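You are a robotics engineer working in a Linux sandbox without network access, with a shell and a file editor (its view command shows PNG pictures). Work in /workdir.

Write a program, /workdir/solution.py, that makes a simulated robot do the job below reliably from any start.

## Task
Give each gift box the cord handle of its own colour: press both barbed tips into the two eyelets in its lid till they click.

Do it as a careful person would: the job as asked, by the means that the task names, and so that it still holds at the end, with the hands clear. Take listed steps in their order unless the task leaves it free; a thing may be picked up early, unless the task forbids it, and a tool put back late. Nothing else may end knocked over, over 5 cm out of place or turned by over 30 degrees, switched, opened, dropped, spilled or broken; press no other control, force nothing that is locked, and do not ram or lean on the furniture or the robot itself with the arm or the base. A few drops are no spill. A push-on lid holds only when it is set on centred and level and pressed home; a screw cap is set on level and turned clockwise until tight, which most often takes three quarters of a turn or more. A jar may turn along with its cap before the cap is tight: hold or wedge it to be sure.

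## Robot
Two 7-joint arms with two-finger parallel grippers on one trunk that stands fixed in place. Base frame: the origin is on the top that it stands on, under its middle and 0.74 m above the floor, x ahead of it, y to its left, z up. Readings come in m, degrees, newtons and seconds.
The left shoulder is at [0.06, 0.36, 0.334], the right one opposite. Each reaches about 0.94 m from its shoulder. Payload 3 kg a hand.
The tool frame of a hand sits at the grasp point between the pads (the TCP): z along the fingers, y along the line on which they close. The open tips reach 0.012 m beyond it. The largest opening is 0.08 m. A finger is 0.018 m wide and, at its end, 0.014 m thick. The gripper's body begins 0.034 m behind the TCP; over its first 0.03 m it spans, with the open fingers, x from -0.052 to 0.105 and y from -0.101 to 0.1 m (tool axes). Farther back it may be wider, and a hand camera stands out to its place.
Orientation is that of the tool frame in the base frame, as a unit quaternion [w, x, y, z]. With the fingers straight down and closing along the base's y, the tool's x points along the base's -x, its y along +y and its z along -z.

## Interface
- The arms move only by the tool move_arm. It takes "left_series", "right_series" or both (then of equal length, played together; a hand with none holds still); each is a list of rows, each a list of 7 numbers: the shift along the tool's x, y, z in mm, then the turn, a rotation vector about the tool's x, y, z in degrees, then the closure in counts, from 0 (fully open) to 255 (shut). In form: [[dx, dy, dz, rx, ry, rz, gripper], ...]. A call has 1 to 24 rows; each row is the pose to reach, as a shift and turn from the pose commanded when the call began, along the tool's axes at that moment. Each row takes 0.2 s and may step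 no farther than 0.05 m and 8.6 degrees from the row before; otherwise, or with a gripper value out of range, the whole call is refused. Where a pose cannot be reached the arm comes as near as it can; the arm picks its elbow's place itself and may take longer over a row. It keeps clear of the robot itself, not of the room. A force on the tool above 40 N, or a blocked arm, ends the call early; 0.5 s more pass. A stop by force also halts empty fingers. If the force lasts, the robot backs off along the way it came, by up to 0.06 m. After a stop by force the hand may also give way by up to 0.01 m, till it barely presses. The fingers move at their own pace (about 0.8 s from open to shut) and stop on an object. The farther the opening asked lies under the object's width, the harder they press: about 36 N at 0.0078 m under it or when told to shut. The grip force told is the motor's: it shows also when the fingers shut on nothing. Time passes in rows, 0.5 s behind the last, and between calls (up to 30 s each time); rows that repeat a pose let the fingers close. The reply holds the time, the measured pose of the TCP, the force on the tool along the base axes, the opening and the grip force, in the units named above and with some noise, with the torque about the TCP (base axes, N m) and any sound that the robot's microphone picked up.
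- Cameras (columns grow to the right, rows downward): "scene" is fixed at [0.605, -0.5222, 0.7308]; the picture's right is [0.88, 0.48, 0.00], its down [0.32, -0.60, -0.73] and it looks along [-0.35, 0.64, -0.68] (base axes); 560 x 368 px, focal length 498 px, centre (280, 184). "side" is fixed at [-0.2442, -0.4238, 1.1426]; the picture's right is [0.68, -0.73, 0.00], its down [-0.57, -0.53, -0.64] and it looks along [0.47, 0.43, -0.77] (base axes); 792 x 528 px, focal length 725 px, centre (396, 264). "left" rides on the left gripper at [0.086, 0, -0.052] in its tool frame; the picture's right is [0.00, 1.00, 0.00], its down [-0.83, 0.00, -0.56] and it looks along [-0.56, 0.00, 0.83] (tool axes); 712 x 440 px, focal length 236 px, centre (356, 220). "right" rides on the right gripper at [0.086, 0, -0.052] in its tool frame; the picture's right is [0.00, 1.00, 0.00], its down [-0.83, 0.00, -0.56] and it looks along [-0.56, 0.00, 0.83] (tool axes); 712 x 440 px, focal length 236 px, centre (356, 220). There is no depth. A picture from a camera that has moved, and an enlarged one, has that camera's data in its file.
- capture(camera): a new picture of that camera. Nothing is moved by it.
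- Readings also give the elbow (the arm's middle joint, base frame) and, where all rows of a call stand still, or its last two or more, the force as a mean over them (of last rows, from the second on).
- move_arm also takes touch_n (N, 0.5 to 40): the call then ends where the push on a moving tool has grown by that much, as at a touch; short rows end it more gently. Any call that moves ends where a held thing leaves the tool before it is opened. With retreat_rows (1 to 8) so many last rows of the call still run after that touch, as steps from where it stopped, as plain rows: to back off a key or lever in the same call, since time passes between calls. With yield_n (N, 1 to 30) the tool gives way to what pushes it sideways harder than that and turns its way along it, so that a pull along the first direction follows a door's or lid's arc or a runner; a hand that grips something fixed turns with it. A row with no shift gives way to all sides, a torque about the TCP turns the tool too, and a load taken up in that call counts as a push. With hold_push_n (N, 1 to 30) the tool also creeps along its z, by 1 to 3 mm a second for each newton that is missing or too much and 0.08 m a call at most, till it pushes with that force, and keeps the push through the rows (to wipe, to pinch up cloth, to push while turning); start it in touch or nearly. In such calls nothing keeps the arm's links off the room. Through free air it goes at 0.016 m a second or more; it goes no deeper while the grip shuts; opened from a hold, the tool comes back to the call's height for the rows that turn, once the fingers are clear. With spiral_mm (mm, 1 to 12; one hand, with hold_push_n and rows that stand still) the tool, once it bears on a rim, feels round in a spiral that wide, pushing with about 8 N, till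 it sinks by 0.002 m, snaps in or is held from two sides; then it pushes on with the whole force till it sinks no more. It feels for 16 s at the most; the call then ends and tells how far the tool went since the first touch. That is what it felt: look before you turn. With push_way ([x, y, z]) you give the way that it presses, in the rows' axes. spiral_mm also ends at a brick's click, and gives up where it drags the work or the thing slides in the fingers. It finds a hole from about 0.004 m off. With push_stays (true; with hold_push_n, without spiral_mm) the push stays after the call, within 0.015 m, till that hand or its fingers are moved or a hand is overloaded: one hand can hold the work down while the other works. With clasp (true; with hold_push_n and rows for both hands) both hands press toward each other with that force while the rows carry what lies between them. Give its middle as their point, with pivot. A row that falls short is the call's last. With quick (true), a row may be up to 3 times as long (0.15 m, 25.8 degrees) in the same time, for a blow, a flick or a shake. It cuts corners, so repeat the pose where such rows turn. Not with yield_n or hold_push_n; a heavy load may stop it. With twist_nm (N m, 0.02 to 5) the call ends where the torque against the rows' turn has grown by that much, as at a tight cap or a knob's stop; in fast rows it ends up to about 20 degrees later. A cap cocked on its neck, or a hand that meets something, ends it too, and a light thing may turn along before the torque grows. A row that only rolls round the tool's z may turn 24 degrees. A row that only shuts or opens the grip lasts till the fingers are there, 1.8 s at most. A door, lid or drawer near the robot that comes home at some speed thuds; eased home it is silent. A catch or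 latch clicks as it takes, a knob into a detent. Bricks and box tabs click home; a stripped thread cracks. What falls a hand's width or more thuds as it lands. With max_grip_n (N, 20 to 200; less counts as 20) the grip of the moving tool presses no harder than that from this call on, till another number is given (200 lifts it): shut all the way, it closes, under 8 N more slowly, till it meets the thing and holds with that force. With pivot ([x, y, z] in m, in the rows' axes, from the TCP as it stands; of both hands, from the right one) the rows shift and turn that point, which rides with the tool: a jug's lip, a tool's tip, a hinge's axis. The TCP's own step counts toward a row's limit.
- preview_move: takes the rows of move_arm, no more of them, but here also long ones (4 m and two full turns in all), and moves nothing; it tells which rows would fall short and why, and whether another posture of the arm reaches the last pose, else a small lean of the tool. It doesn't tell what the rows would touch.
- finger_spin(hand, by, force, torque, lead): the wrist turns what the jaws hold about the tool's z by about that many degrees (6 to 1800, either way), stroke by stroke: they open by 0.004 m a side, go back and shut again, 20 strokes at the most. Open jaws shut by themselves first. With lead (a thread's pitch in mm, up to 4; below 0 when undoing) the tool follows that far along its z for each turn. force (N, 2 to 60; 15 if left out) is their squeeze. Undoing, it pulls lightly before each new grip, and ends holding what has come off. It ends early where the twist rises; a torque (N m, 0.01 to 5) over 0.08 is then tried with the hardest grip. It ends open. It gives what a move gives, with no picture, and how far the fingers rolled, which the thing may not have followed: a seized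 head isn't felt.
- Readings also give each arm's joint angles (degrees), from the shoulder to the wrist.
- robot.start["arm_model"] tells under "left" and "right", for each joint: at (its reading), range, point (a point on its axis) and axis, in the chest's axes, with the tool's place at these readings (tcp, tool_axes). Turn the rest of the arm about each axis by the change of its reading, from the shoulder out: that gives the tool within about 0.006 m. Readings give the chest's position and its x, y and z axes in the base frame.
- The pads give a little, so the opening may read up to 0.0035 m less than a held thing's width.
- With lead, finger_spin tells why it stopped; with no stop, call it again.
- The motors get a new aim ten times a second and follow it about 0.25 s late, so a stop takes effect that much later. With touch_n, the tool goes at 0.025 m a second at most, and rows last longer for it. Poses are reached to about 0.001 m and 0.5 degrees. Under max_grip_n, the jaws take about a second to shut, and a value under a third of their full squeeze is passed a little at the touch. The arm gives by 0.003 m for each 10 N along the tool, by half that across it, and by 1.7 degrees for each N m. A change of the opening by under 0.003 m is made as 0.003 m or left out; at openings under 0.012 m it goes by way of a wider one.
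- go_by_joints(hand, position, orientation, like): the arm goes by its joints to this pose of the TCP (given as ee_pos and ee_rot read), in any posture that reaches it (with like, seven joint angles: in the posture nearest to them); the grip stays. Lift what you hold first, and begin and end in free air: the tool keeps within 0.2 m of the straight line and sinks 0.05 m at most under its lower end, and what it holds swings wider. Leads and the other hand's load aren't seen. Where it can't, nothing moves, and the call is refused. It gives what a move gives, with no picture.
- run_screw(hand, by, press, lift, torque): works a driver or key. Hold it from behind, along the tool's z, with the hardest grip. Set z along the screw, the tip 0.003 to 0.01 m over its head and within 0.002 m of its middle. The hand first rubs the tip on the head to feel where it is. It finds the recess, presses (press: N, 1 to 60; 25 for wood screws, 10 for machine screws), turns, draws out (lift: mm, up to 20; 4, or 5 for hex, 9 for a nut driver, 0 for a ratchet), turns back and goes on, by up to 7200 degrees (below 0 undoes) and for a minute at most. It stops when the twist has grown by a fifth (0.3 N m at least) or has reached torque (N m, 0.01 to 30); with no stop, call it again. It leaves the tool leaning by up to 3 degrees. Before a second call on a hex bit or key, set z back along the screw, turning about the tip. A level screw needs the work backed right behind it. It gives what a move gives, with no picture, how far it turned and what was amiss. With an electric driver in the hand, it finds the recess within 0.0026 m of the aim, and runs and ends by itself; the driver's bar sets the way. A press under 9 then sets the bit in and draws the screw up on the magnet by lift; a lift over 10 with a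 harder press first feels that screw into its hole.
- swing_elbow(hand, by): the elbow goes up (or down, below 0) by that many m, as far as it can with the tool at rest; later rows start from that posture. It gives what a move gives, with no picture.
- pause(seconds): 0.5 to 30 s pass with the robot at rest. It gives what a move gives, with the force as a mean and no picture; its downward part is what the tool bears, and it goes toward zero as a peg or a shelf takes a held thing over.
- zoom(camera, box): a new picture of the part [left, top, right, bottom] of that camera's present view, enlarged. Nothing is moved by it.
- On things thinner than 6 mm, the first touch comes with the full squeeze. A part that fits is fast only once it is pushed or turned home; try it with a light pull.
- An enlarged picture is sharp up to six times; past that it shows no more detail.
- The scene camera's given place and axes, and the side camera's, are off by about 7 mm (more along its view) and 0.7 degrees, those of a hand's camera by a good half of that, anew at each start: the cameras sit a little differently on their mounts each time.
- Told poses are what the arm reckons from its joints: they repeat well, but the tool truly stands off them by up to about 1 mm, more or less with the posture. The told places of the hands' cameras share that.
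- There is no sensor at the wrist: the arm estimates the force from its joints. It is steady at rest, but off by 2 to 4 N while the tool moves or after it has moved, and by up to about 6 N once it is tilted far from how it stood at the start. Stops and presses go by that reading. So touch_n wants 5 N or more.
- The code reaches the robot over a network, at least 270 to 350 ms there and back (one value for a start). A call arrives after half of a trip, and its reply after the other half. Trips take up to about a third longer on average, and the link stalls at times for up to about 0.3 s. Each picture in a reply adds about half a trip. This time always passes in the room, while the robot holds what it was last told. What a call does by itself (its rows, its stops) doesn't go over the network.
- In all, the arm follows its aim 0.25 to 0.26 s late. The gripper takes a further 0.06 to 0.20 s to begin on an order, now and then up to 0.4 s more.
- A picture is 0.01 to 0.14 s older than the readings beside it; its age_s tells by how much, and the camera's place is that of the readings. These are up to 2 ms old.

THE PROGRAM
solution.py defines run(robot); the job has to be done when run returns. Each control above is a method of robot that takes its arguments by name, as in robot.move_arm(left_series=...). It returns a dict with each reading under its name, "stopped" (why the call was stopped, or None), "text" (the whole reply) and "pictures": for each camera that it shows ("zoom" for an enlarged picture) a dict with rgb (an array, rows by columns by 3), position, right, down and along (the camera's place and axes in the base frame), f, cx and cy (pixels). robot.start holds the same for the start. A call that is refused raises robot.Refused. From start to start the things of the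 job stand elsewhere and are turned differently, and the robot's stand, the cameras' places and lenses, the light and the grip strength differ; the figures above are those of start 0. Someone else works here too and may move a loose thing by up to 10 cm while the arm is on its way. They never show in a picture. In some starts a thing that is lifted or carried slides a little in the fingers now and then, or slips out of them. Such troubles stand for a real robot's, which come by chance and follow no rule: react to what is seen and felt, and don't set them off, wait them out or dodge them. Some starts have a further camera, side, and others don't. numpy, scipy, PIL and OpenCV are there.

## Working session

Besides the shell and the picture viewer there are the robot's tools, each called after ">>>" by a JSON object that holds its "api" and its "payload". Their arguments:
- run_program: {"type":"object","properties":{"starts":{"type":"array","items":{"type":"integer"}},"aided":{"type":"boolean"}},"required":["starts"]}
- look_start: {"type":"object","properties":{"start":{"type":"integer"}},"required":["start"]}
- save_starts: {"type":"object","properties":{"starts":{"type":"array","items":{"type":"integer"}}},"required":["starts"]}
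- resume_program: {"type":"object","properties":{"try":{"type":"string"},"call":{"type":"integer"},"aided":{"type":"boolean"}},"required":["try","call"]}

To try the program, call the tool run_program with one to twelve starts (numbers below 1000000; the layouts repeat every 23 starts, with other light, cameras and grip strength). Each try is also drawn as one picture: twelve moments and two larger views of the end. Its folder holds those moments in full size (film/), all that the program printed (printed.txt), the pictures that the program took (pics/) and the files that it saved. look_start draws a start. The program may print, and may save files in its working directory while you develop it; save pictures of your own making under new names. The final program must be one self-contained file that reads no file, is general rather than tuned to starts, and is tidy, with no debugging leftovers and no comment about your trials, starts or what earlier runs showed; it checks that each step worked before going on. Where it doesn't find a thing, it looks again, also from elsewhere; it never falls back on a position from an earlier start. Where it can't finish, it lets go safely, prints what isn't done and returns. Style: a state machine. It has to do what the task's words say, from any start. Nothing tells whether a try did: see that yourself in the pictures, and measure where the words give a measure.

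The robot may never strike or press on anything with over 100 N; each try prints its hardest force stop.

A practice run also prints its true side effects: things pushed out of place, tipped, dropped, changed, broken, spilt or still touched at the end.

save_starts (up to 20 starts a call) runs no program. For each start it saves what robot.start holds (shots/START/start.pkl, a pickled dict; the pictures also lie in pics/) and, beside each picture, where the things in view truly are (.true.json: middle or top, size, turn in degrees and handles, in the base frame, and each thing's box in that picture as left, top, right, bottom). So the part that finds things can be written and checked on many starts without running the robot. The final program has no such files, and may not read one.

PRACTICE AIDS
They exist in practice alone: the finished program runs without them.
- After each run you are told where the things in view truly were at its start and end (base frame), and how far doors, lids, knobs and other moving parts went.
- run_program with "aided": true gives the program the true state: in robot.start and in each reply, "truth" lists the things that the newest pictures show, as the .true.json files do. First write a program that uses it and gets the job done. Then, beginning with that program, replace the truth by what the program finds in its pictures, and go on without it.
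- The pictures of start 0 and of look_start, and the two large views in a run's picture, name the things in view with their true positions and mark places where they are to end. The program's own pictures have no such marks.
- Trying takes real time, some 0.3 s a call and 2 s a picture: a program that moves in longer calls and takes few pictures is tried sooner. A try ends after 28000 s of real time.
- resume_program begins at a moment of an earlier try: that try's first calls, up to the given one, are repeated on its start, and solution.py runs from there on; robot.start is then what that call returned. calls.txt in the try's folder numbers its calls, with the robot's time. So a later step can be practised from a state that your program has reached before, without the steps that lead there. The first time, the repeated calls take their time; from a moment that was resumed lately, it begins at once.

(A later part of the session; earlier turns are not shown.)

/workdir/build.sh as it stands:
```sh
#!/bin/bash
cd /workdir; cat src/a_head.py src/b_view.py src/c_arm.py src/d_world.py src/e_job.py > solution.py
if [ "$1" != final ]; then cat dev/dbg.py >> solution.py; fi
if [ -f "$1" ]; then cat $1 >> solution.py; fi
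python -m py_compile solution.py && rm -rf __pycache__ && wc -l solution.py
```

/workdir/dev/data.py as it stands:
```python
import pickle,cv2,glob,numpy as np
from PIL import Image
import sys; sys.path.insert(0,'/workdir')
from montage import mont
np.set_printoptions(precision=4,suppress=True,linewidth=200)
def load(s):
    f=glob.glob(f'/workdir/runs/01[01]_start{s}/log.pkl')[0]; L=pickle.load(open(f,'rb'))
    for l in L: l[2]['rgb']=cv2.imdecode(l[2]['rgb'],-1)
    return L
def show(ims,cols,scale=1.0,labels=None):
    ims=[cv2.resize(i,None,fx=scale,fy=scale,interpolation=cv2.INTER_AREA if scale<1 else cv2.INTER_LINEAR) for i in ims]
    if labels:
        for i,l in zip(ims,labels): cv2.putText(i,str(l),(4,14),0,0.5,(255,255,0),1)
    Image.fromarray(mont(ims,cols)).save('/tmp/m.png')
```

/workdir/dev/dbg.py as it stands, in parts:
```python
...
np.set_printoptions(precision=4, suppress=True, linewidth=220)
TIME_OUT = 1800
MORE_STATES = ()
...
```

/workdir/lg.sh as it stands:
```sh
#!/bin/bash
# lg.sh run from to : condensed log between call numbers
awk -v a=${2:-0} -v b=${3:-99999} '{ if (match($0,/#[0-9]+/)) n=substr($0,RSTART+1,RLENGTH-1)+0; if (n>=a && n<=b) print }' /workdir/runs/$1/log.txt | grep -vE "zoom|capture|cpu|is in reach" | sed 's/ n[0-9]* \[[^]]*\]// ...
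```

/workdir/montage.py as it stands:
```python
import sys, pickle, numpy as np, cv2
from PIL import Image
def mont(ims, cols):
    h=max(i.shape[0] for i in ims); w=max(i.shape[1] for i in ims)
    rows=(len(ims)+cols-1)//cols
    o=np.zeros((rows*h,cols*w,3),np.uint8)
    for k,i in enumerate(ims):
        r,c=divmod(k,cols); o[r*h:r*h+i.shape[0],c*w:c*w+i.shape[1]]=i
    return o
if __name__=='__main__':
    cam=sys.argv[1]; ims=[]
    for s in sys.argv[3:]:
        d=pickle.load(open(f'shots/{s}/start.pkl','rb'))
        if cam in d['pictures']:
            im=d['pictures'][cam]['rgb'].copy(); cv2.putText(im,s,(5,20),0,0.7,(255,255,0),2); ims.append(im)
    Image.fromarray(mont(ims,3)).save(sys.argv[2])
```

>>> {"api": "run_program", "payload": {"starts": [12,13,14,15,16,17,18,19,20,21,22]}}

```text
start 12: the program ran to its end; ended at 650 s after 375 calls; force stops 0; side effects: none; picture: runs/037_start12/film.png
truly, at the start (base frame, m): purple cord handle middle [0.277, -0.117, 0.003]; purple cord tip middle [0.335, -0.112, 0.007], turned -86.0 degrees; purple cord tip middle [0.339, -0.171, 0.007], turned -86.0 degrees; pink cord handle middle [0.158, -0.179, 0.003]; pink cord tip middle [0.221, -0.137, 0.007], turned -80.0 degrees; pink cord tip middle [0.232, -0.196, 0.007], turned -80.0 degrees; green cord handle middle [0.184, 0.073, 0.003]; green cord tip middle [0.241, 0.124, 0.007], turned -72.0 degrees; green cord tip middle [0.26, 0.067, 0.007], turned -72.0 degrees; purple gift box middle [0.446, 0.076, 0.03], turned -81.0 degrees; handle chart middle [0.603, -0.106, 0.113], turned -87.0 degrees; green webbing roll middle [0.625, -0.53, 0.013], turned -90.0 degrees; green gift box middle [0.433, -0.278, 0.03], turned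 -84.0 degrees; pink gift box middle [0.427, -0.105, 0.03], turned -80.0 degrees; purple cord spool middle [0.635, 0.38, 0.045], turned -90.0 degrees
truly, at the end (base frame, m): purple cord handle middle [0.474, 0.055, 0.072]; purple cord tip middle [0.44, 0.111, 0.066], turned 52.0 degrees; purple cord tip middle [0.452, 0.04, 0.066], turned 109.0 degrees; pink cord handle middle [0.444, -0.095, 0.07]; pink cord tip middle [0.421, -0.07, 0.066], turned -24.0 degrees; pink cord tip middle [0.434, -0.14, 0.066], turned 29.0 degrees; green cord handle middle [0.424, -0.303, 0.074]; green cord tip middle [0.429, -0.242, 0.066], turned 120.0 degrees; green cord tip middle [0.437, -0.314, 0.066], turned 42.0 degrees

start 13: the program ran to its end; ended at 636 s after 363 calls; force stops 0; side effects: none; picture: runs/037_start13/film.png
truly, at the start (base frame, m): purple cord handle middle [0.265, 0.043, 0.003]; purple cord tip middle [0.337, 0.083, 0.007], turned -107.0 degrees; purple cord tip middle [0.319, 0.026, 0.007], turned -107.0 degrees; pink cord handle middle [0.258, -0.054, 0.003]; pink cord tip middle [0.328, -0.024, 0.007], turned -91.0 degrees; pink cord tip middle [0.328, -0.084, 0.007], turned -91.0 degrees; green cord handle middle [0.143, 0.092, 0.003]; green cord tip middle [0.199, 0.143, 0.007], turned -71.0 degrees; green cord tip middle [0.218, 0.086, 0.007], turned -71.0 degrees; purple cord spool middle [0.635, 0.48, 0.045], turned -90.0 degrees; purple gift box middle [0.428, 0.214, 0.03], turned -86.0 degrees; handle chart middle [0.602, 0.053, 0.113], turned -89.0 degrees; green gift box middle [0.428, -0.127, 0.03], turned -118.0 degrees; green webbing roll middle [0.625, -0.43, 0.013], turned -90.0 degrees; pink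 gift box middle [0.453, 0.033, 0.03], turned -84.0 degrees
truly, at the end (base frame, m): purple cord handle middle [0.461, 0.226, 0.062]; purple cord tip middle [0.431, 0.178, 0.066], turned 118.0 degrees; purple cord tip middle [0.427, 0.25, 0.066], turned -16.0 degrees; pink cord handle middle [0.469, 0.036, 0.075]; pink cord tip middle [0.457, -0.002, 0.066], turned 47.0 degrees; pink cord tip middle [0.449, 0.069, 0.066], turned -88.0 degrees; green cord handle middle [0.457, -0.137, 0.064]; green cord tip middle [0.411, -0.158, 0.066], turned 178.0 degrees; green cord tip middle [0.445, -0.095, 0.066], turned -49.0 degrees

start 14: the program ran to its end; ended at 1567 s after 1068 calls; force stops 0; side effects: none; picture: runs/037_start14/film.png
truly, at the start (base frame, m): purple cord handle middle [0.215, 0.026, 0.003]; purple cord tip middle [0.291, 0.024, 0.007], turned -115.0 degrees; purple cord tip middle [0.266, -0.031, 0.007], turned -115.0 degrees; pink cord handle middle [0.161, -0.075, 0.003]; pink cord tip middle [0.235, -0.092, 0.007], turned -126.0 degrees; pink cord tip middle [0.2, -0.14, 0.007], turned -126.0 degrees; green cord handle middle [0.174, 0.179, 0.003]; green cord tip middle [0.229, 0.232, 0.007], turned -69.0 degrees; green cord tip middle [0.25, 0.176, 0.007], turned -69.0 degrees; purple cord spool middle [0.585, 0.53, 0.045], turned -90.0 degrees; handle chart middle [0.567, 0.075, 0.113], turned -88.0 degrees; purple gift box middle [0.382, 0.265, 0.03], turned -93.0 degrees; green gift box middle [0.347, -0.12, 0.03], turned -83.0 degrees; pink gift box middle [0.408, 0.079, 0.03], turned -105.0 degrees; green webbing roll middle [0.575, -0.38, 0.013], turned -90.0 degrees
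truly, at the end (base frame, m): purple cord handle middle [0.414, 0.278, 0.063]; purple cord tip middle [0.38, 0.229, 0.066], turned 162.0 degrees; purple cord tip middle [0.384, 0.301, 0.066], turned 70.0 degrees; pink cord handle middle [0.424, 0.078, 0.075]; pink cord tip middle [0.398, 0.044, 0.066], turned 29.0 degrees; pink cord tip middle [0.417, 0.113, 0.066], turned -37.0 degrees; green cord handle middle [0.338, -0.202, 0.04]; green cord tip middle [0.362, -0.303, 0.006], turned 25.0 degrees; green cord tip middle [0.351, -0.156, 0.066], turned -139.0 degrees
Not done: 1 of 2 tips aren't in the box at [ 0.35 -0.12].

start 15: the program ran to its end; ended at 691 s after 395 calls; force stops 0; side effects: none; picture: runs/037_start15/film.png
truly, at the start (base frame, m): purple cord handle middle [0.235, 0.057, 0.003]; purple cord tip middle [0.296, 0.113, 0.007], turned -95.0 degrees; purple cord tip middle [0.29, 0.053, 0.007], turned -95.0 degrees; pink cord handle middle [0.173, -0.1, 0.003]; pink cord tip middle [0.24, -0.063, 0.007], turned -84.0 degrees; pink cord tip middle [0.245, -0.123, 0.007], turned -84.0 degrees; green cord handle middle [0.15, 0.179, 0.003]; green cord tip middle [0.225, 0.184, 0.007], turned -109.0 degrees; green cord tip middle [0.205, 0.128, 0.007], turned -109.0 degrees; purple gift box middle [0.439, 0.232, 0.03], turned -100.0 degrees; handle chart middle [0.602, -0.03, 0.113], turned -91.0 degrees; green gift box middle [0.435, -0.135, 0.03], turned -89.0 degrees; purple cord spool middle [0.635, 0.48, 0.045], turned -90.0 degrees; pink gift box middle [0.418, 0.035, 0.03], turned -117.0 degrees; green webbing roll middle [0.625, -0.43, 0.013], turned -90.0 degrees
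truly, at the end (base frame, m): purple cord handle middle [0.445, 0.233, 0.071]; purple cord tip middle [0.445, 0.268, 0.066], turned 133.0 degrees; purple cord tip middle [0.433, 0.197, 0.066], turned 118.0 degrees; pink cord handle middle [0.429, 0.028, 0.072]; pink cord tip middle [0.434, 0.067, 0.066], turned 142.0 degrees; pink cord tip middle [0.401, 0.002, 0.066], turned 171.0 degrees; green cord handle middle [0.427, -0.153, 0.07]; green cord tip middle [0.445, -0.171, 0.069], turned 145.0 degrees; green cord tip middle [0.436, -0.098, 0.066], turned -63.0 degrees

start 16: the program ran to its end; ended at 614 s after 372 calls; force stops 0; side effects: none; picture: runs/037_start16/film.png
truly, at the start (base frame, m): purple cord handle middle [0.21, 0.098, 0.003]; purple cord tip middle [0.279, 0.131, 0.007], turned -87.0 degrees; purple cord tip middle [0.281, 0.071, 0.007], turned -87.0 degrees; pink cord handle middle [0.231, -0.028, 0.003]; pink cord tip middle [0.291, 0.017, 0.007], turned -77.0 degrees; pink cord tip middle [0.305, -0.042, 0.007], turned -77.0 degrees; green cord handle middle [0.211, 0.185, 0.003]; green cord tip middle [0.253, 0.248, 0.007], turned -58.0 degrees; green cord tip middle [0.286, 0.197, 0.007], turned -58.0 degrees; handle chart middle [0.621, 0.066, 0.113], turned -87.0 degrees; pink gift box middle [0.45, 0.066, 0.03], turned -93.0 degrees; purple cord spool middle [0.635, 0.53, 0.045], turned -90.0 degrees; green gift box middle [0.4, -0.109, 0.03], turned -80.0 degrees; purple gift box middle [0.417, 0.258, 0.03], turned -74.0 degrees
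truly, at the end (base frame, m): purple cord handle middle [0.428, 0.27, 0.076]; purple cord tip middle [0.427, 0.224, 0.066], turned -101.0 degrees; purple cord tip middle [0.407, 0.292, 0.066], turned 152.0 degrees; pink cord handle middle [0.478, 0.048, 0.065]; pink cord tip middle [0.448, 0.031, 0.066], turned -137.0 degrees; pink cord tip middle [0.452, 0.103, 0.066], turned 82.0 degrees; green cord handle middle [0.398, -0.107, 0.075]; green cord tip middle [0.394, -0.074, 0.066], turned 122.0 degrees; green cord tip middle [0.406, -0.145, 0.066], turned -169.0 degrees

start 17: the program ran to its end; ended at 736 s after 401 calls; force stops 0; side effects: none; picture: runs/037_start17/film.png
truly, at the start (base frame, m): purple cord handle middle [0.25, -0.017, 0.003]; purple cord tip middle [0.315, 0.022, 0.007], turned -82.0 degrees; purple cord tip middle [0.323, -0.037, 0.007], turned -82.0 degrees; pink cord handle middle [0.125, -0.003, 0.003]; pink cord tip middle [0.2, 0.01, 0.007], turned -103.0 degrees; pink cord tip middle [0.186, -0.048, 0.007], turned -103.0 degrees; green cord handle middle [0.152, 0.22, 0.003]; green cord tip middle [0.222, 0.249, 0.007], turned -91.0 degrees; green cord tip middle [0.221, 0.189, 0.007], turned -91.0 degrees; handle chart middle [0.598, -0.044, 0.113], turned -82.0 degrees; purple cord spool middle [0.635, 0.53, 0.045], turned -90.0 degrees; green gift box middle [0.408, -0.078, 0.03], turned -98.0 degrees; purple gift box middle [0.424, 0.289, 0.03], turned -85.0 degrees; pink gift box middle [0.4, 0.107, 0.03], turned -83.0 degrees
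truly, at the end (base frame, m): purple cord handle middle [0.428, 0.3, 0.075]; purple cord tip middle [0.421, 0.325, 0.066], turned 143.0 degrees; purple cord tip middle [0.427, 0.253, 0.066], turned 52.0 degrees; pink cord handle middle [0.398, 0.108, 0.075]; pink cord tip middle [0.404, 0.072, 0.066], turned 98.0 degrees; pink cord tip middle [0.396, 0.143, 0.066], turned -71.0 degrees; green cord handle middle [0.383, -0.056, 0.067]; green cord tip middle [0.413, -0.042, 0.066], turned 108.0 degrees; green cord tip middle [0.403, -0.114, 0.066], turned 140.0 degrees

start 18: the program ran to its end; ended at 623 s after 357 calls; force stops 0; side effects: none; picture: runs/037_start18/film.png
truly, at the start (base frame, m): purple cord handle middle [0.235, -0.041, 0.003]; purple cord tip middle [0.301, -0.003, 0.007], turned -83.0 degrees; purple cord tip middle [0.308, -0.063, 0.007], turned -83.0 degrees; pink cord handle middle [0.234, -0.118, 0.003]; pink cord tip middle [0.31, -0.121, 0.007], turned -115.0 degrees; pink cord tip middle [0.284, -0.175, 0.007], turned -115.0 degrees; green cord handle middle [0.17, 0.115, 0.003]; green cord tip middle [0.238, 0.149, 0.007], turned -87.0 degrees; green cord tip middle [0.241, 0.089, 0.007], turned -87.0 degrees; handle chart middle [0.594, -0.047, 0.113], turned -95.0 degrees; green gift box middle [0.424, -0.196, 0.03], turned -101.0 degrees; purple cord spool middle [0.635, 0.48, 0.045], turned -90.0 degrees; purple gift box middle [0.412, 0.173, 0.03], turned -104.0 degrees; pink gift box middle [0.397, 0.009, 0.03], turned -84.0 degrees; green webbing roll middle [0.625, -0.43, 0.013], turned -90.0 degrees
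truly, at the end (base frame, m): purple cord handle middle [0.415, 0.17, 0.076]; purple cord tip middle [0.404, 0.138, 0.066], turned -116.0 degrees; purple cord tip middle [0.421, 0.207, 0.066], turned 17.0 degrees; pink cord handle middle [0.427, 0.013, 0.062]; pink cord tip middle [0.393, 0.045, 0.066], turned 152.0 degrees; pink cord tip middle [0.4, -0.027, 0.066], turned 160.0 degrees; green cord handle middle [0.413, -0.201, 0.073]; green cord tip middle [0.431, -0.16, 0.066], turned -153.0 degrees; green cord tip middle [0.418, -0.232, 0.068], turned 166.0 degrees

start 19: the program ran to its end; ended at 538 s after 325 calls; force stops 0; side effects: none; picture: runs/037_start19/film.png
truly, at the start (base frame, m): purple cord handle middle [0.265, -0.02, 0.003]; purple cord tip middle [0.325, 0.027, 0.006], turned -76.0 degrees; purple cord tip middle [0.34, -0.031, 0.006], turned -74.0 degrees; pink cord handle middle [0.218, -0.075, 0.003]; pink cord tip middle [0.295, -0.081, 0.006], turned -112.0 degrees; pink cord tip middle [0.264, -0.135, 0.006], turned -123.0 degrees; green cord handle middle [0.204, 0.214, 0.003]; green cord tip middle [0.279, 0.226, 0.007], turned -105.0 degrees; green cord tip middle [0.264, 0.168, 0.007], turned -105.0 degrees; handle chart middle [0.612, 0.044, 0.113], turned -91.0 degrees; purple gift box middle [0.455, 0.216, 0.03], turned -90.0 degrees; green gift box middle [0.453, -0.134, 0.03], turned -82.0 degrees; pink gift box middle [0.434, 0.047, 0.03], turned -96.0 degrees; purple cord spool middle [0.635, 0.53, 0.045], turned -90.0 degrees
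truly, at the end (base frame, m): purple cord handle middle [0.469, 0.22, 0.075]; purple cord tip middle [0.455, 0.252, 0.066], turned 108.0 degrees; purple cord tip middle [0.455, 0.18, 0.066], turned 7.0 degrees; pink cord handle middle [0.427, 0.045, 0.075]; pink cord tip middle [0.438, 0.082, 0.066], turned 52.0 degrees; pink cord tip middle [0.43, 0.011, 0.066], turned 102.0 degrees; green cord handle middle [0.484, -0.128, 0.061]; green cord tip middle [0.448, -0.098, 0.066], turned -169.0 degrees; green cord tip middle [0.458, -0.169, 0.066], turned 128.0 degrees

start 20: the program ran to its end; ended at 587 s after 327 calls; force stops 0; side effects: none; picture: runs/037_start20/film.png
truly, at the start (base frame, m): purple cord handle middle [0.203, -0.028, 0.003]; purple cord tip middle [0.274, -0.002, 0.007], turned -93.0 degrees; purple cord tip middle [0.27, -0.062, 0.007], turned -93.0 degrees; pink cord handle middle [0.202, -0.117, 0.003]; pink cord tip middle [0.278, -0.117, 0.007], turned -113.0 degrees; pink cord tip middle [0.254, -0.172, 0.007], turned -113.0 degrees; green cord handle middle [0.135, 0.1, 0.003]; green cord tip middle [0.21, 0.091, 0.007], turned -120.0 degrees; green cord tip middle [0.18, 0.039, 0.007], turned -120.0 degrees; handle chart middle [0.568, -0.011, 0.113], turned -93.0 degrees; purple gift box middle [0.376, 0.094, 0.03], turned -75.0 degrees; green gift box middle [0.401, -0.258, 0.03], turned -75.0 degrees; pink gift box middle [0.407, -0.102, 0.03], turned -98.0 degrees; green webbing roll middle [0.575, -0.53, 0.013], turned -90.0 degrees; purple cord spool middle [0.585, 0.38, 0.045], turned -90.0 degrees
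truly, at the end (base frame, m): purple cord handle middle [0.391, 0.107, 0.072]; purple cord tip middle [0.385, 0.059, 0.066], turned -117.0 degrees; purple cord tip middle [0.366, 0.128, 0.066], turned -18.0 degrees; pink cord handle middle [0.416, -0.112, 0.077]; pink cord tip middle [0.402, -0.138, 0.066], turned 24.0 degrees; pink cord tip middle [0.412, -0.066, 0.066], turned 13.0 degrees; green cord handle middle [0.432, -0.253, 0.063]; green cord tip middle [0.411, -0.293, 0.066], turned -127.0 degrees; green cord tip middle [0.392, -0.224, 0.066], turned 5.0 degrees

start 21: the program ran to its end; ended at 537 s after 321 calls; force stops 0; side effects: none; picture: runs/037_start21/film.png
truly, at the start (base frame, m): purple cord handle middle [0.242, -0.078, 0.003]; purple cord tip middle [0.317, -0.089, 0.007], turned -122.0 degrees; purple cord tip middle [0.286, -0.14, 0.007], turned -122.0 degrees; pink cord handle middle [0.239, -0.231, 0.003]; pink cord tip middle [0.314, -0.241, 0.007], turned -121.0 degrees; pink cord tip middle [0.284, -0.293, 0.007], turned -121.0 degrees; green cord handle middle [0.238, 0.013, 0.003]; green cord tip middle [0.311, 0.034, 0.007], turned -97.0 degrees; green cord tip middle [0.304, -0.026, 0.007], turned -97.0 degrees; handle chart middle [0.632, -0.072, 0.113], turned -90.0 degrees; purple gift box middle [0.467, 0.089, 0.03], turned -73.0 degrees; green gift box middle [0.403, -0.24, 0.03], turned -96.0 degrees; pink gift box middle [0.409, -0.086, 0.03], turned -72.0 degrees; green webbing roll middle [0.625, -0.53, 0.013], turned -90.0 degrees; purple cord spool middle [0.635, 0.38, 0.045], turned -90.0 degrees
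truly, at the end (base frame, m): purple cord handle middle [0.498, 0.094, 0.063]; purple cord tip middle [0.478, 0.055, 0.066], turned -170.0 degrees; purple cord tip middle [0.456, 0.124, 0.066], turned 11.0 degrees; pink cord handle middle [0.404, -0.089, 0.076]; pink cord tip middle [0.398, -0.052, 0.066], turned 10.0 degrees; pink cord tip middle [0.42, -0.12, 0.066], turned 102.0 degrees; green cord handle middle [0.394, -0.242, 0.073]; green cord tip middle [0.399, -0.276, 0.066], turned -126.0 degrees; green cord tip middle [0.407, -0.204, 0.066], turned 97.0 degrees

start 22: the program ran to its end; ended at 593 s after 330 calls; force stops 0; side effects: none; picture: runs/037_start22/film.png
truly, at the start (base frame, m): purple cord handle middle [0.206, 0.13, 0.003]; purple cord tip middle [0.281, 0.138, 0.007], turned -107.0 degrees; purple cord tip middle [0.264, 0.081, 0.007], turned -107.0 degrees; pink cord handle middle [0.185, 0.002, 0.003]; pink cord tip middle [0.258, 0.022, 0.007], turned -98.0 degrees; pink cord tip middle [0.25, -0.037, 0.007], turned -98.0 degrees; green cord handle middle [0.168, 0.22, 0.003]; green cord tip middle [0.235, 0.255, 0.007], turned -86.0 degrees; green cord tip middle [0.239, 0.195, 0.007], turned -86.0 degrees; handle chart middle [0.596, 0.135, 0.113], turned -91.0 degrees; pink gift box middle [0.422, 0.102, 0.03], turned -92.0 degrees; green gift box middle [0.413, -0.099, 0.03], turned -107.0 degrees; purple gift box middle [0.421, 0.302, 0.03], turned -117.0 degrees; purple cord spool middle [0.635, 0.58, 0.045], turned -90.0 degrees; green webbing roll middle [0.625, -0.33, 0.013], turned -90.0 degrees
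truly, at the end (base frame, m): purple cord handle middle [0.435, 0.29, 0.072]; purple cord tip middle [0.438, 0.334, 0.066], turned 144.0 degrees; purple cord tip middle [0.404, 0.27, 0.066], turned 149.0 degrees; pink cord handle middle [0.455, 0.103, 0.061]; pink cord tip middle [0.421, 0.066, 0.066], turned 113.0 degrees; pink cord tip middle [0.424, 0.138, 0.066], turned -29.0 degrees; green cord handle middle [0.443, -0.103, 0.063]; green cord tip middle [0.424, -0.064, 0.066], turned 146.0 degrees; green cord tip middle [0.403, -0.133, 0.066], turned -167.0 degrees
```

```bash
cd /workdir; ls runs/037_start15 runs/037_start15/film; ls runs/037_start15/pics | tail -30 | tr '\n' ' '; tail -45 runs/037_start15/calls.txt | awk '{printf "%s:%s ", $1, $4}'
```

```text
runs/037_start15:
calls.txt
film
film.png
pics
printed.txt
solution.py

runs/037_start15/film:
00_0s.png
01_22s.png
02_46s.png
03_90s.png
04_120s.png
05_155s.png
06_212s.png
07_272s.png
08_337s.png
09_428s.png
10_564s.png
11_691s.png
392_zoom.json 392_zoom.png 393_left.json 393_left.png 397_zoom.json 397_zoom.png 398_zoom.json 398_zoom.png 399_left.json 399_left.png 400_zoom.json 400_zoom.png 404_zoom.json 404_zoom.png 405_zoom.json 405_zoom.png 407_zoom.json 407_zoom.png 409_zoom.json 409_zoom.png 415_zoom.json 415_zoom.png 420_zoom.json 420_zoom.png 421_zoom.json 421_zoom.png 423_zoom.json 423_zoom.png 425_zoom.json 425_zoom.png 348:capture 349:go_by_joints 350:go_by_joints 351:preview_move 352:zoom 353:zoom 354:capture 355:zoom 356:move_arm 357:move_arm 358:move_arm 359:zoom 360:zoom 361:move_arm 362:zoom 363:move_arm 364:zoom 365:move_arm 366:move_arm 367:move_arm 368:move_arm 369:move_arm 370:zoom 371:move_arm 372:move_arm 373:move_arm 374:zoom 375:zoom 376:move_arm 377:zoom 378:move_arm 379:zoom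 380:move_arm 381:move_arm 382:move_arm 383:move_arm 384:move_arm 385:move_arm 386:move_arm 387:move_arm 388:move_arm 389:move_arm 390:move_arm 391:go_by_joints 392:go_by_joints 
```

View /workdir/runs/037_start14/film.png

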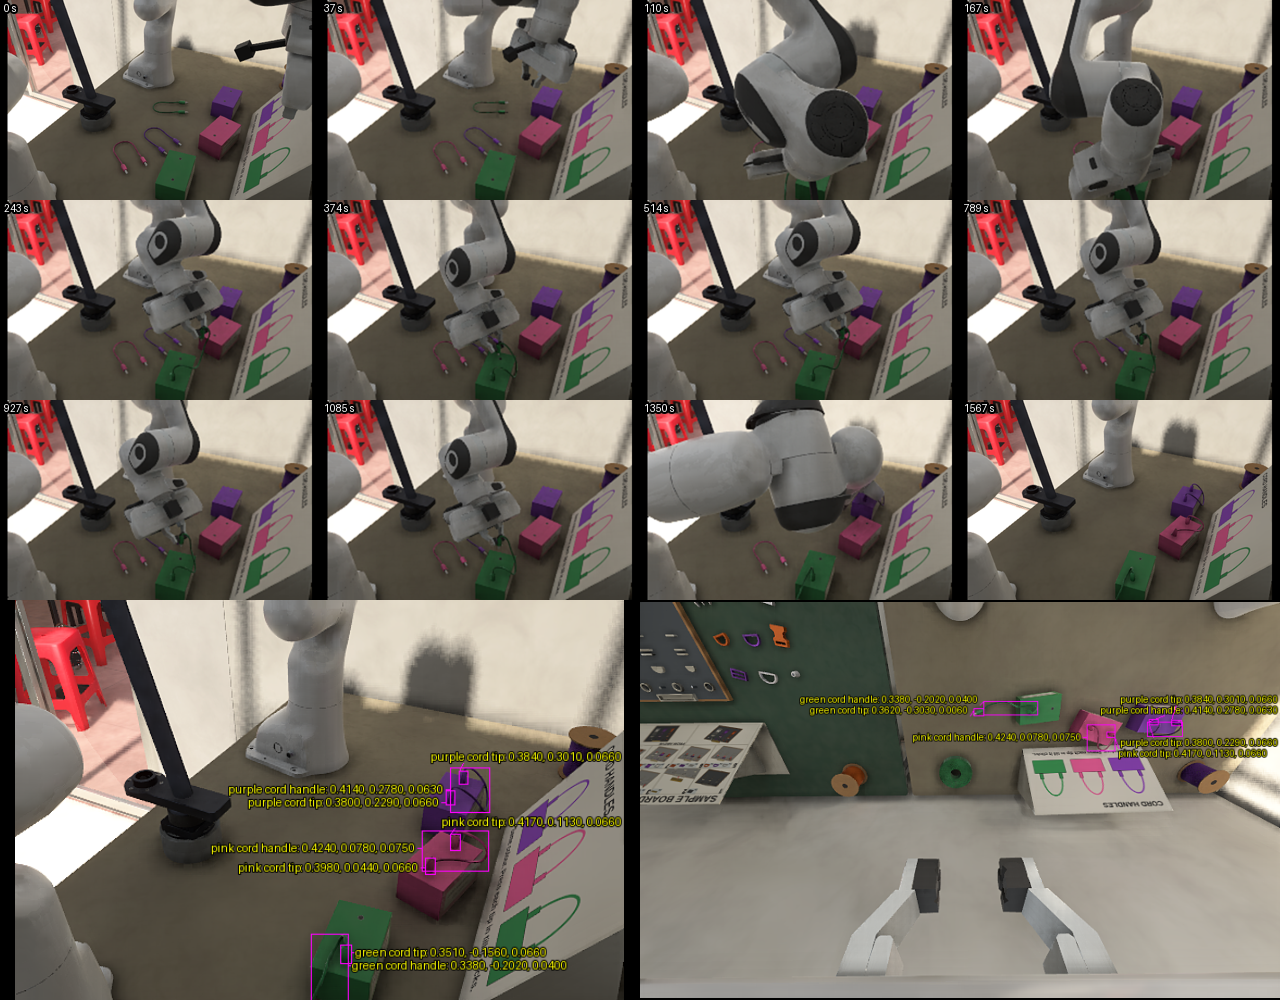

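```bash
cd /workdir; sed -n '100,175p' runs/037_start14/calls.txt | awk '{printf "%s:%s:%s ", $1, $2, substr($4,1,4)}'; echo; ls runs/037_start14/pics | grep png | sed -n '52,100p' | tr '\n' ' '
```

```text
100:198.2:move 101:200.7:move 102:201.0:zoom 103:202.6:move 104:204.5:move 105:205.5:move 106:205.9:zoom 107:209.8:move 108:210.1:zoom 109:211.0:zoom 110:211.5:capt 111:215.2:go_b 112:217.6:go_b 113:217.9:prev 114:218.3:zoom 115:219.1:zoom 116:219.6:capt 117:220.2:zoom 118:221.7:move 119:223.2:move 120:224.7:move 121:225.1:zoom 122:225.9:zoom 123:230.6:move 124:230.9:zoom 125:232.5:move 126:232.8:zoom 127:234.6:move 128:235.9:move 129:237.1:move 130:238.4:move 131:239.7:move 132:241.3:move 133:241.6:zoom 134:243.3:move 135:244.8:move 136:246.3:move 137:246.7:zoom 138:247.5:zoom 139:252.2:move 140:252.6:zoom 141:256.3:move 142:256.7:zoom 143:257.6:zoom 144:258.1:capt 145:260.0:go_b 146:260.4:prev 147:260.7:zoom 148:261.6:zoom 149:262.1:capt 150:262.8:zoom 151:264.4:move 152:265.9:move 153:267.1:move 154:267.5:zoom 155:270.3:zoom 156:275.0:move 157:275.3:zoom 158:278.8:move 159:279.1:zoom 160:280.9:move 161:282.2:move 162:283.4:move 163:284.7:move 164:285.9:move 165:287.2:move 166:288.8:move 167:289.2:zoom 168:290.8:move 169:292.3:move 170:293.7:move 171:294.1:zoom 172:294.9:zoom 173:299.6:move 174:300.0:zoom 175:303.7:move 
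1054_zoom.png 1055_right.png 1056_zoom.png 1058_zoom.png 105_zoom.png 1062_zoom.png 1064_zoom.png 1065_zoom.png 1066_right.png 1073_zoom.png 1077_zoom.png 1079_zoom.png 1080_zoom.png 1081_right.png 1085_zoom.png 1086_zoom.png 1088_right.png 1089_zoom.png 1093_zoom.png 1094_zoom.png 1096_zoom.png 1098_zoom.png 1104_zoom.png 1108_zoom.png 1109_zoom.png 1111_zoom.png 1113_zoom.png 1115_zoom.png 112_zoom.png 114_zoom.png 115_zoom.png 116_left.png 124_zoom.png 129_zoom.png 131_zoom.png 132_zoom.png 133_left.png 138_zoom.png 139_zoom.png 140_left.png 141_zoom.png 145_zoom.png 146_zoom.png 149_zoom.png 151_zoom.png 158_zoom.png 163_zoom.png 164_zoom.png 166_zoom.png 
```

```bash
cd /workdir; cat > dev/pm.py <<'EOF'
import sys,glob,cv2,os
sys.path.insert(0,'/workdir/dev')
from data import show
# pm.py run lo hi cols scale : the program's own pictures
F=sorted((int(os.path.basename(f).split('_')[0]),f) for f in glob.glob(f'/workdir/runs/{sys.argv[1]}/pics/*.png'))
F=[f for f in F if int(sys.argv[2])<=f[0]<=int(sys.argv[3])]
show([cv2.imread(f)[...,::-1].copy() for _,f in F],int(sys.argv[4]),float(sys.argv[5]),[os.path.basename(f) for _,f in F]); print(len(F))
EOF
python dev/pm.py 037_start14 138 172 4 0.55
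```

```text
15
```

View /tmp/m.png

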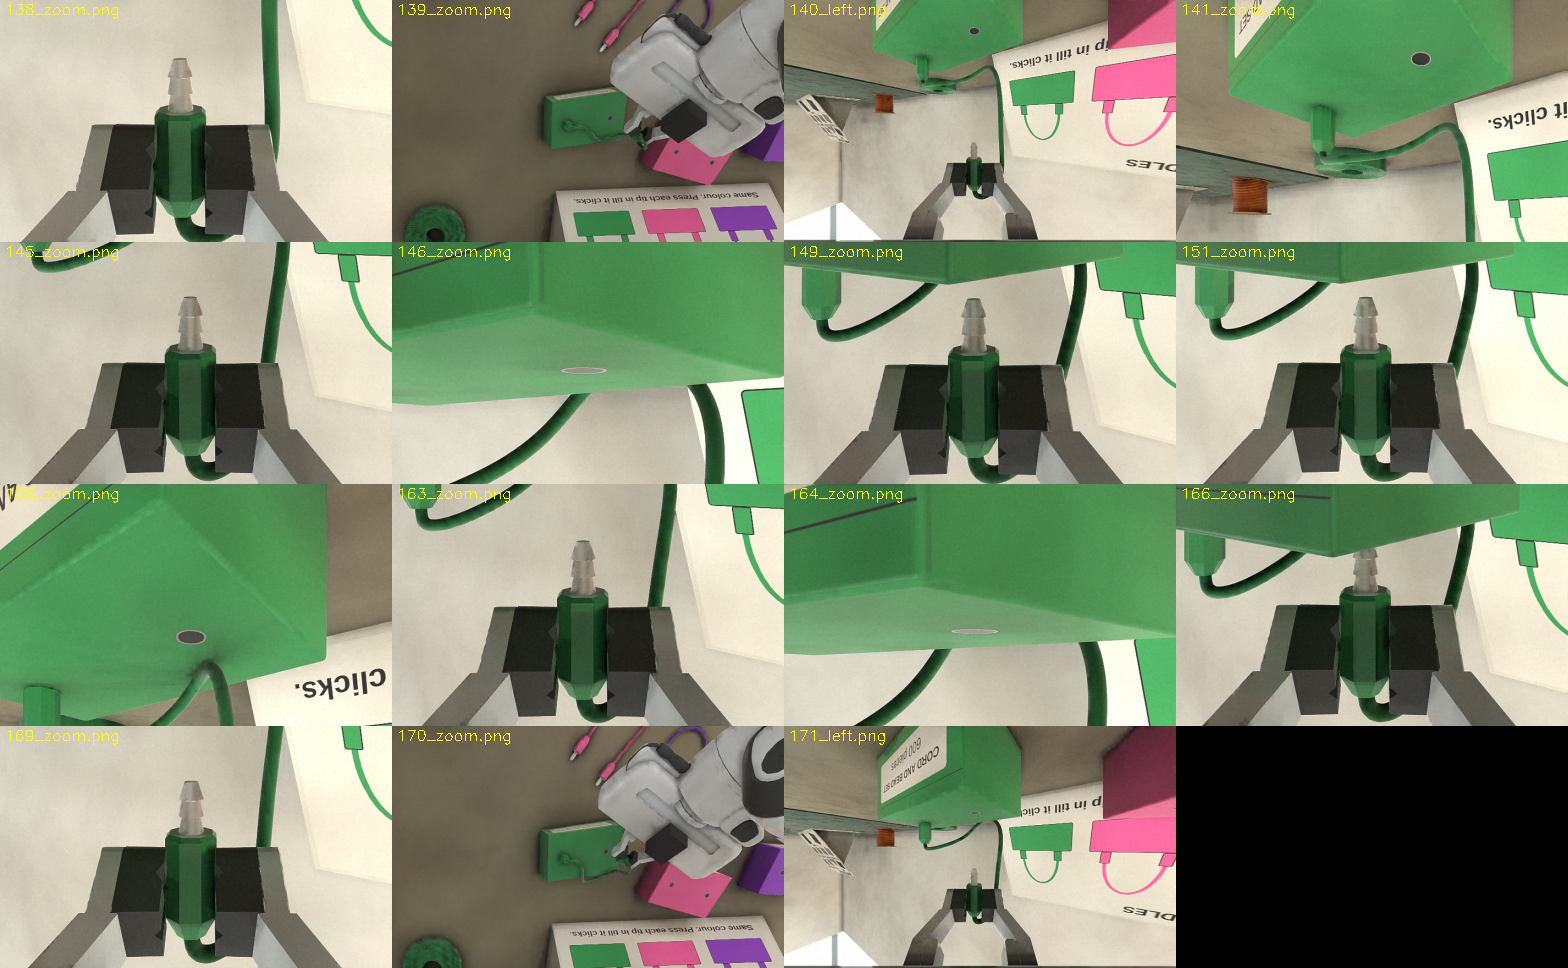

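```bash
cd /workdir; sed -i 's/^TIME_OUT = 1800/TIME_OUT = 900/' dev/dbg.py; ./build.sh
```

```text
1903 solution.py
```

>>> {"api": "run_program", "payload": {"starts": [14,15,18], "aided": true}}

```text
start 14: the program ran to its end; ended at 603 s after 360 calls; force stops 0; side effects: none; picture: runs/038_start14/film.png
truly, at the start (base frame, m): purple cord handle middle [0.215, 0.026, 0.003]; purple cord tip middle [0.291, 0.024, 0.007], turned -115.0 degrees; purple cord tip middle [0.266, -0.031, 0.007], turned -115.0 degrees; pink cord handle middle [0.161, -0.075, 0.003]; pink cord tip middle [0.235, -0.092, 0.007], turned -126.0 degrees; pink cord tip middle [0.2, -0.14, 0.007], turned -126.0 degrees; green cord handle middle [0.174, 0.179, 0.003]; green cord tip middle [0.229, 0.232, 0.007], turned -69.0 degrees; green cord tip middle [0.25, 0.176, 0.007], turned -69.0 degrees; purple cord spool middle [0.585, 0.53, 0.045], turned -90.0 degrees; handle chart middle [0.567, 0.075, 0.113], turned -88.0 degrees; purple gift box middle [0.382, 0.265, 0.03], turned -93.0 degrees; green gift box middle [0.347, -0.12, 0.03], turned -83.0 degrees; pink gift box middle [0.408, 0.079, 0.03], turned -105.0 degrees; green webbing roll middle [0.575, -0.38, 0.013], turned -90.0 degrees
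truly, at the end (base frame, m): purple cord handle middle [0.414, 0.278, 0.063]; purple cord tip middle [0.38, 0.229, 0.066], turned 160.0 degrees; purple cord tip middle [0.384, 0.301, 0.066], turned 74.0 degrees; pink cord handle middle [0.425, 0.08, 0.074]; pink cord tip middle [0.398, 0.044, 0.066], turned 30.0 degrees; pink cord tip middle [0.418, 0.114, 0.066], turned 18.0 degrees; green cord handle middle [0.373, -0.109, 0.064]; green cord tip middle [0.341, -0.084, 0.066], turned 172.0 degrees; green cord tip middle [0.351, -0.156, 0.066], turned -142.0 degrees
603 s ScagClumPo ScagCLRgClubmPkubmPo ScagClumPo ScagClubmPo ScagClumPo ScagCLRgClubmPo SF [2, 2, 2]

start 15: the program ran to its end; ended at 711 s after 382 calls; force stops 0; side effects: none; picture: runs/038_start15/film.png
truly, at the start (base frame, m): purple cord handle middle [0.235, 0.057, 0.003]; purple cord tip middle [0.296, 0.113, 0.007], turned -95.0 degrees; purple cord tip middle [0.29, 0.053, 0.007], turned -95.0 degrees; pink cord handle middle [0.173, -0.1, 0.003]; pink cord tip middle [0.24, -0.063, 0.007], turned -84.0 degrees; pink cord tip middle [0.245, -0.123, 0.007], turned -84.0 degrees; green cord handle middle [0.15, 0.179, 0.003]; green cord tip middle [0.225, 0.184, 0.007], turned -109.0 degrees; green cord tip middle [0.205, 0.128, 0.007], turned -109.0 degrees; purple gift box middle [0.439, 0.232, 0.03], turned -100.0 degrees; handle chart middle [0.602, -0.03, 0.113], turned -91.0 degrees; green gift box middle [0.435, -0.135, 0.03], turned -89.0 degrees; purple cord spool middle [0.635, 0.48, 0.045], turned -90.0 degrees; pink gift box middle [0.418, 0.035, 0.03], turned -117.0 degrees; green webbing roll middle [0.625, -0.43, 0.013], turned -90.0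 degrees
truly, at the end (base frame, m): purple cord handle middle [0.472, 0.24, 0.064]; purple cord tip middle [0.432, 0.197, 0.066], turned 173.0 degrees; purple cord tip middle [0.445, 0.268, 0.066], turned 13.0 degrees; pink cord handle middle [0.429, 0.027, 0.072]; pink cord tip middle [0.434, 0.067, 0.066], turned 136.0 degrees; pink cord tip middle [0.401, 0.003, 0.066], turned 171.0 degrees; green cord handle middle [0.466, -0.135, 0.064]; green cord tip middle [0.436, -0.171, 0.066], turned 138.0 degrees; green cord tip middle [0.434, -0.099, 0.066], turned -61.0 degrees
711 s ScagCClumPo ScagClubmPo ScagCLRgCLRgClumPo ScagClubmPo ScagCLRgClumPo ScagCLRgClubmPo SF [2, 2, 2]

start 18: the program ran to its end; ended at 588 s after 345 calls; force stops 0; side effects: none; picture: runs/038_start18/film.png
truly, at the start (base frame, m): purple cord handle middle [0.235, -0.041, 0.003]; purple cord tip middle [0.301, -0.003, 0.007], turned -83.0 degrees; purple cord tip middle [0.308, -0.063, 0.007], turned -83.0 degrees; pink cord handle middle [0.234, -0.118, 0.003]; pink cord tip middle [0.31, -0.121, 0.007], turned -115.0 degrees; pink cord tip middle [0.284, -0.175, 0.007], turned -115.0 degrees; green cord handle middle [0.17, 0.115, 0.003]; green cord tip middle [0.238, 0.149, 0.007], turned -87.0 degrees; green cord tip middle [0.241, 0.089, 0.007], turned -87.0 degrees; handle chart middle [0.594, -0.047, 0.113], turned -95.0 degrees; green gift box middle [0.424, -0.196, 0.03], turned -101.0 degrees; purple cord spool middle [0.635, 0.48, 0.045], turned -90.0 degrees; purple gift box middle [0.412, 0.173, 0.03], turned -104.0 degrees; pink gift box middle [0.397, 0.009, 0.03], turned -84.0 degrees; green webbing roll middle [0.625, -0.43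, 0.013], turned -90.0 degrees
truly, at the end (base frame, m): purple cord handle middle [0.414, 0.184, 0.073]; purple cord tip middle [0.403, 0.138, 0.066], turned -118.0 degrees; purple cord tip middle [0.421, 0.207, 0.066], turned 18.0 degrees; pink cord handle middle [0.417, 0.003, 0.072]; pink cord tip middle [0.394, 0.045, 0.066], turned 142.0 degrees; pink cord tip middle [0.4, -0.027, 0.066], turned 160.0 degrees; green cord handle middle [0.454, -0.201, 0.062]; green cord tip middle [0.431, -0.161, 0.066], turned -179.0 degrees; green cord tip middle [0.418, -0.232, 0.066], turned 159.0 degrees
588 s ScagClumPo ScagCLRgClubmPo ScagClumPo ScagCLRgClubmPo ScagClumPo ScagClubmPo SF [2, 2, 2]
```

```bash
cd /workdir; grep -n "mounts" runs/038_start14/log.txt; ./lg.sh 038_start14 110 160 160 | grep -v boxes | head -80; grep -n "^carry\|^choose" runs/038_start14/log.txt | head -6
```

```text
34:  mounts [-3.7453  3.5414 -0.619   6.0882 -1.8916 12.3015] [ 1.1323 -3.8057 -2.3288 -9.5881 16.3533 -1.6676]
 #110 208.7 go_by_joints l -> [ 0.3352 -0.0805 0.1724] F [-0.4 0.1 -1.1] w 0.0111 q [ 121. 14. -60. 140. -127. 21. -201.]
 plan left hue 130 cost 1.5 first [ 0.335 -0.08 0.173 -30. 54.03 ] last [ 0.293 -0.056 0.141 -30. 54.03 ] about 1
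locate_eyelet @208.7 #111
 hold [22.1542 0.1223 24.4647] 36.0 -> [22.5201 -2.3677 24.9001] 36.0 y0.0
 #116 212.9 move_arm l -> [ 0.3755 -0.0685 0.1711] F [-1.3 1.8 -0.7] w 0.0111 q [ 113. 17. -58. 136. -136. 18. -195.]
 #117 214.4 move_arm l -> [ 0.3761 -0.0683 0.117 ] F [-0.3 2.6 -1.2] w 0.0111 q [ 104. 25. -46. 134. -145. 22. -180.]
 #118 215.8 move_arm l -> [ 0.3259 -0.0749 0.1219] F [1. 2.8 0. ] w 0.0111 q [ 113. 22. -50. 139. -133. 24. -188.]
 eyelet [ 0.3309 -0.0799 0.0605] felt 0.0605
line_up @215.8 #118
 hold [22.5201 -2.3677 24.9001] 36.0 -> [22.7143 -2.5402 25.1286] 36.0 y0.0
 eyelet [ 0.3309 -0.0799 0.0605] felt 0.0605
brush @215.8 #120
 #121 221.7 move_arm l -> [ 0.3257 -0.0741 0.098 ] F [ 0. 1.7 -1. ] w 0.0111 q [ 111. 26. -46. 138. -137. 25. -182.]
 hold [22.7143 -2.5402 25.1286] 36.0 -> [22.5844 -2.0302 24.9767] 36.0 y0.0
aim @221.7 #122
 #123 223.6 move_arm l -> [ 0.3262 -0.0748 0.0978] F [-1.2 2.1 -0.3] w 0.0111 q [ 111. 26. -46. 138. -137. 24. -182.]
 hold [22.5844 -2.0302 24.9767] 36.0 -> [22.3981 -2.4352 24.7578] 36.0 y0.0
press @223.6 #124
 #125 225.7 move_arm l -> [ 0.3258 -0.0749 0.0916] F [-0.6 2.1 -0.4] w 0.0111 q [ 110. 27. -45. 137. -137. 25. -181.]
 #126 227.0 move_arm l -> [ 0.3262 -0.0749 0.09 ] F [-1.1 1.3 0. ] w 0.0111 q [ 110. 27. -45. 137. -138. 25. -180.]
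 #127 228.2 move_arm l -> [ 0.3261 -0.075 0.0895] F [-1.6 2.4 4.4] w 0.0111 q [ 110. 27. -45. 137. -138. 25. -180.]
 #128 229.5 move_arm l -> [ 0.326 -0.0752 0.0895] F [-1.2 4.1 10.2] w 0.0111 q [ 110. 28. -45. 137. -136. 25. -181.]
 #129 230.7 move_arm l -> [ 0.326 -0.0751 0.0983] F [ 1.2 4.2 -0.6] w 0.0111 q [ 111. 26. -46. 138. -136. 24. -183.]
 eyelet [ 0.3309 -0.0799 0.0605] felt 0.0568
look_again @230.7 #129
 #130 232.4 move_arm l -> [ 0.326 -0.0743 0.159 ] F [-1.1 1.5 -2.2] w 0.0111 q [ 120. 14. -58. 141. -129. 23. -199.]
 #132 234.4 move_arm l -> [ 0.3807 -0.0699 0.1682] F [-1. 2.1 -0.7] w 0.0111 q [ 110. 17. -55. 136. -139. 18. -192.]
 #133 236.0 move_arm l -> [ 0.3796 -0.0712 0.1115] F [0.6 0.9 0.9] w 0.0111 q [ 103. 27. -46. 133. -144. 21. -181.]
 #134 237.4 move_arm l -> [ 0.3313 -0.0756 0.1189] F [-0.3 1.2 -0.4] w 0.0111 q [ 111. 22. -48. 138. -136. 23. -187.]
 eyelet [ 0.3354 -0.0822 0.0568] felt 0.0568
line_up @237.4 #134
 hold [22.3981 -2.4352 24.7578] 36.0 -> [22.5676 -2.5327 24.9581] 36.0 y0.0
 eyelet [ 0.3356 -0.0819 0.0568] felt 0.0568
brush @237.4 #136
 #137 243.3 move_arm l -> [ 0.3311 -0.0764 0.0936] F [ 0.8 1.4 -1.7] w 0.0111 q [ 109. 27. -45. 137. -137. 24. -181.]
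 hold [22.5676 -2.5327 24.9581] 36.0 -> [22.3449 -2.225 24.6964] 36.0 y0.1
aim @243.3 #138
 #139 245.2 move_arm l -> [ 0.3299 -0.0771 0.0948] F [ 0.5 1.7 -1.2] w 0.0111 q [ 110. 27. -45. 137. -136. 25. -182.]
 hold [22.3449 -2.225 24.6964] 36.0 -> [22.6071 -2.0525 25.0066] 36.0 y0.0
press @245.2 #140
 #141 247.3 move_arm l -> [ 0.3305 -0.077 0.0886] F [-0.7 1.5 0.9] w 0.0111 q [ 109. 28. -44. 136. -137. 25. -181.]
 #142 248.6 move_arm l -> [ 0.3308 -0.0767 0.0873] F [0.5 1.6 3.7] w 0.0111 q [ 109. 28. -44. 136. -137. 25. -181.]
 #143 249.8 move_arm l -> [ 0.331 -0.0771 0.0858] F [1.8 3.5 6.4] w 0.0111 q [ 109. 28. -44. 136. -137. 26. -181.]
 #144 251.1 move_arm l -> [ 0.331 -0.0767 0.0839] F [2.8 3.2 5.9] w 0.0111 q [ 109. 29. -44. 136. -137. 26. -180.]
 #145 252.3 move_arm l -> [ 0.3311 -0.0769 0.0829] F [ 1.2 3.9 11.8] w 0.0111 q [ 108. 29. -43. 136. -137. 26. -180.]
 #146 253.6 move_arm l -> [ 0.3312 -0.077 0.0819] F [ 1.1 5.6 18.3] w 0.0111 q [ 108. 29. -43. 136. -137. 26. -180.]
 #147 254.8 move_arm l -> [ 0.3315 -0.0769 0.0775] F [ 0.9 2.4 13.4] w 0.0111 q [ 108. 30. -42. 136. -138. 26. -179.] <heard: snap>
 #148 256.1 move_arm l -> [ 0.3315 -0.077 0.0775] F [ 1.3 5. 20.1] w 0.0111 q [ 108. 30. -42. 136. -138. 26. -179.]
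 #149 257.3 move_arm l -> [ 0.3314 -0.077 0.0775] F [2. 2. 3.6] w 0.0111 q [ 108. 30. -42. 136. -138. 26. -179.]
 eyelet [ 0.3356 -0.0819 0.0568] felt 0.0568
let_go @257.3 #149
 #150 259.4 move_arm l -> [ 0.3314 -0.077 0.0775] F [-0.9 2.3 0.7] w 0.0281 q [ 108. 30. -42. 136. -138. 26. -179.]
 #151 261.4 move_arm l -> [ 0.289 -0.0517 0.1361] F [-0.1 1. -0.5] w 0.0281 q [ 119. 11. -52. 148. -128. 30. -197.]
 #152 263.8 move_arm l -> [ 0.2885 -0.0527 0.2009] F [-0.3 2.9 -1.7] w 0.0281 q [ 158. 34. -93. 143. -136. 4. -177.]
survey @263.8 #152
 #153 270.1 go_by_joints l -> [0.3627 0.0004 0.4214] F [-0.2 1.6 -0.3] w 0.0281 q [ 80. -9. -34. 113. 10. 89. 46.]
 tips -79 [ 0.27 -0.036 0.006] -24 s1.25 c0; -79 [0.295 0.018 0.006] -26 s1.24 c0; -21 [ 0.203 -0.147 0.006] -38 s1.07 c0; -21 [ 0.239 -0.099 0.006] -36 s1.07 c
choose @270.1 #154
 #155 287.5 go_by_joints l -> [0.2994 0.3603 0.6853] F [-1. 1.1 0.4] w 0.0281 q [ 0. -40. -0. 100. 0. 120. 0.]
 plan right hue -79 cost 4.2 first [ 0.277 0.026 0.34 154.338 -43. ] last [ 0.277 0.026 0.016 154.338 -43. ] about 
approach @287.5 #155
 #156 290.6 go_by_joints r -> [0.2775 0.0264 0.3397] F [-0.8 0. 1.3] w 0.0275 q [ 74. -13. 2. 136. -44. 74. -59.]
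 #158 293.2 move_arm r -> [0.2769 0.026 0.1265] F [-1.1 -0.6 1. ] w 0.0275 q [ 71. 11. 3. 141. -58. 54. -35.]
42:choose @45.5 #29
65:carry @83.7 #42
124:choose @134.2 #75
148:carry @168.1 #89
176:carry @195.2 #104
272:choose @270.1 #154
```

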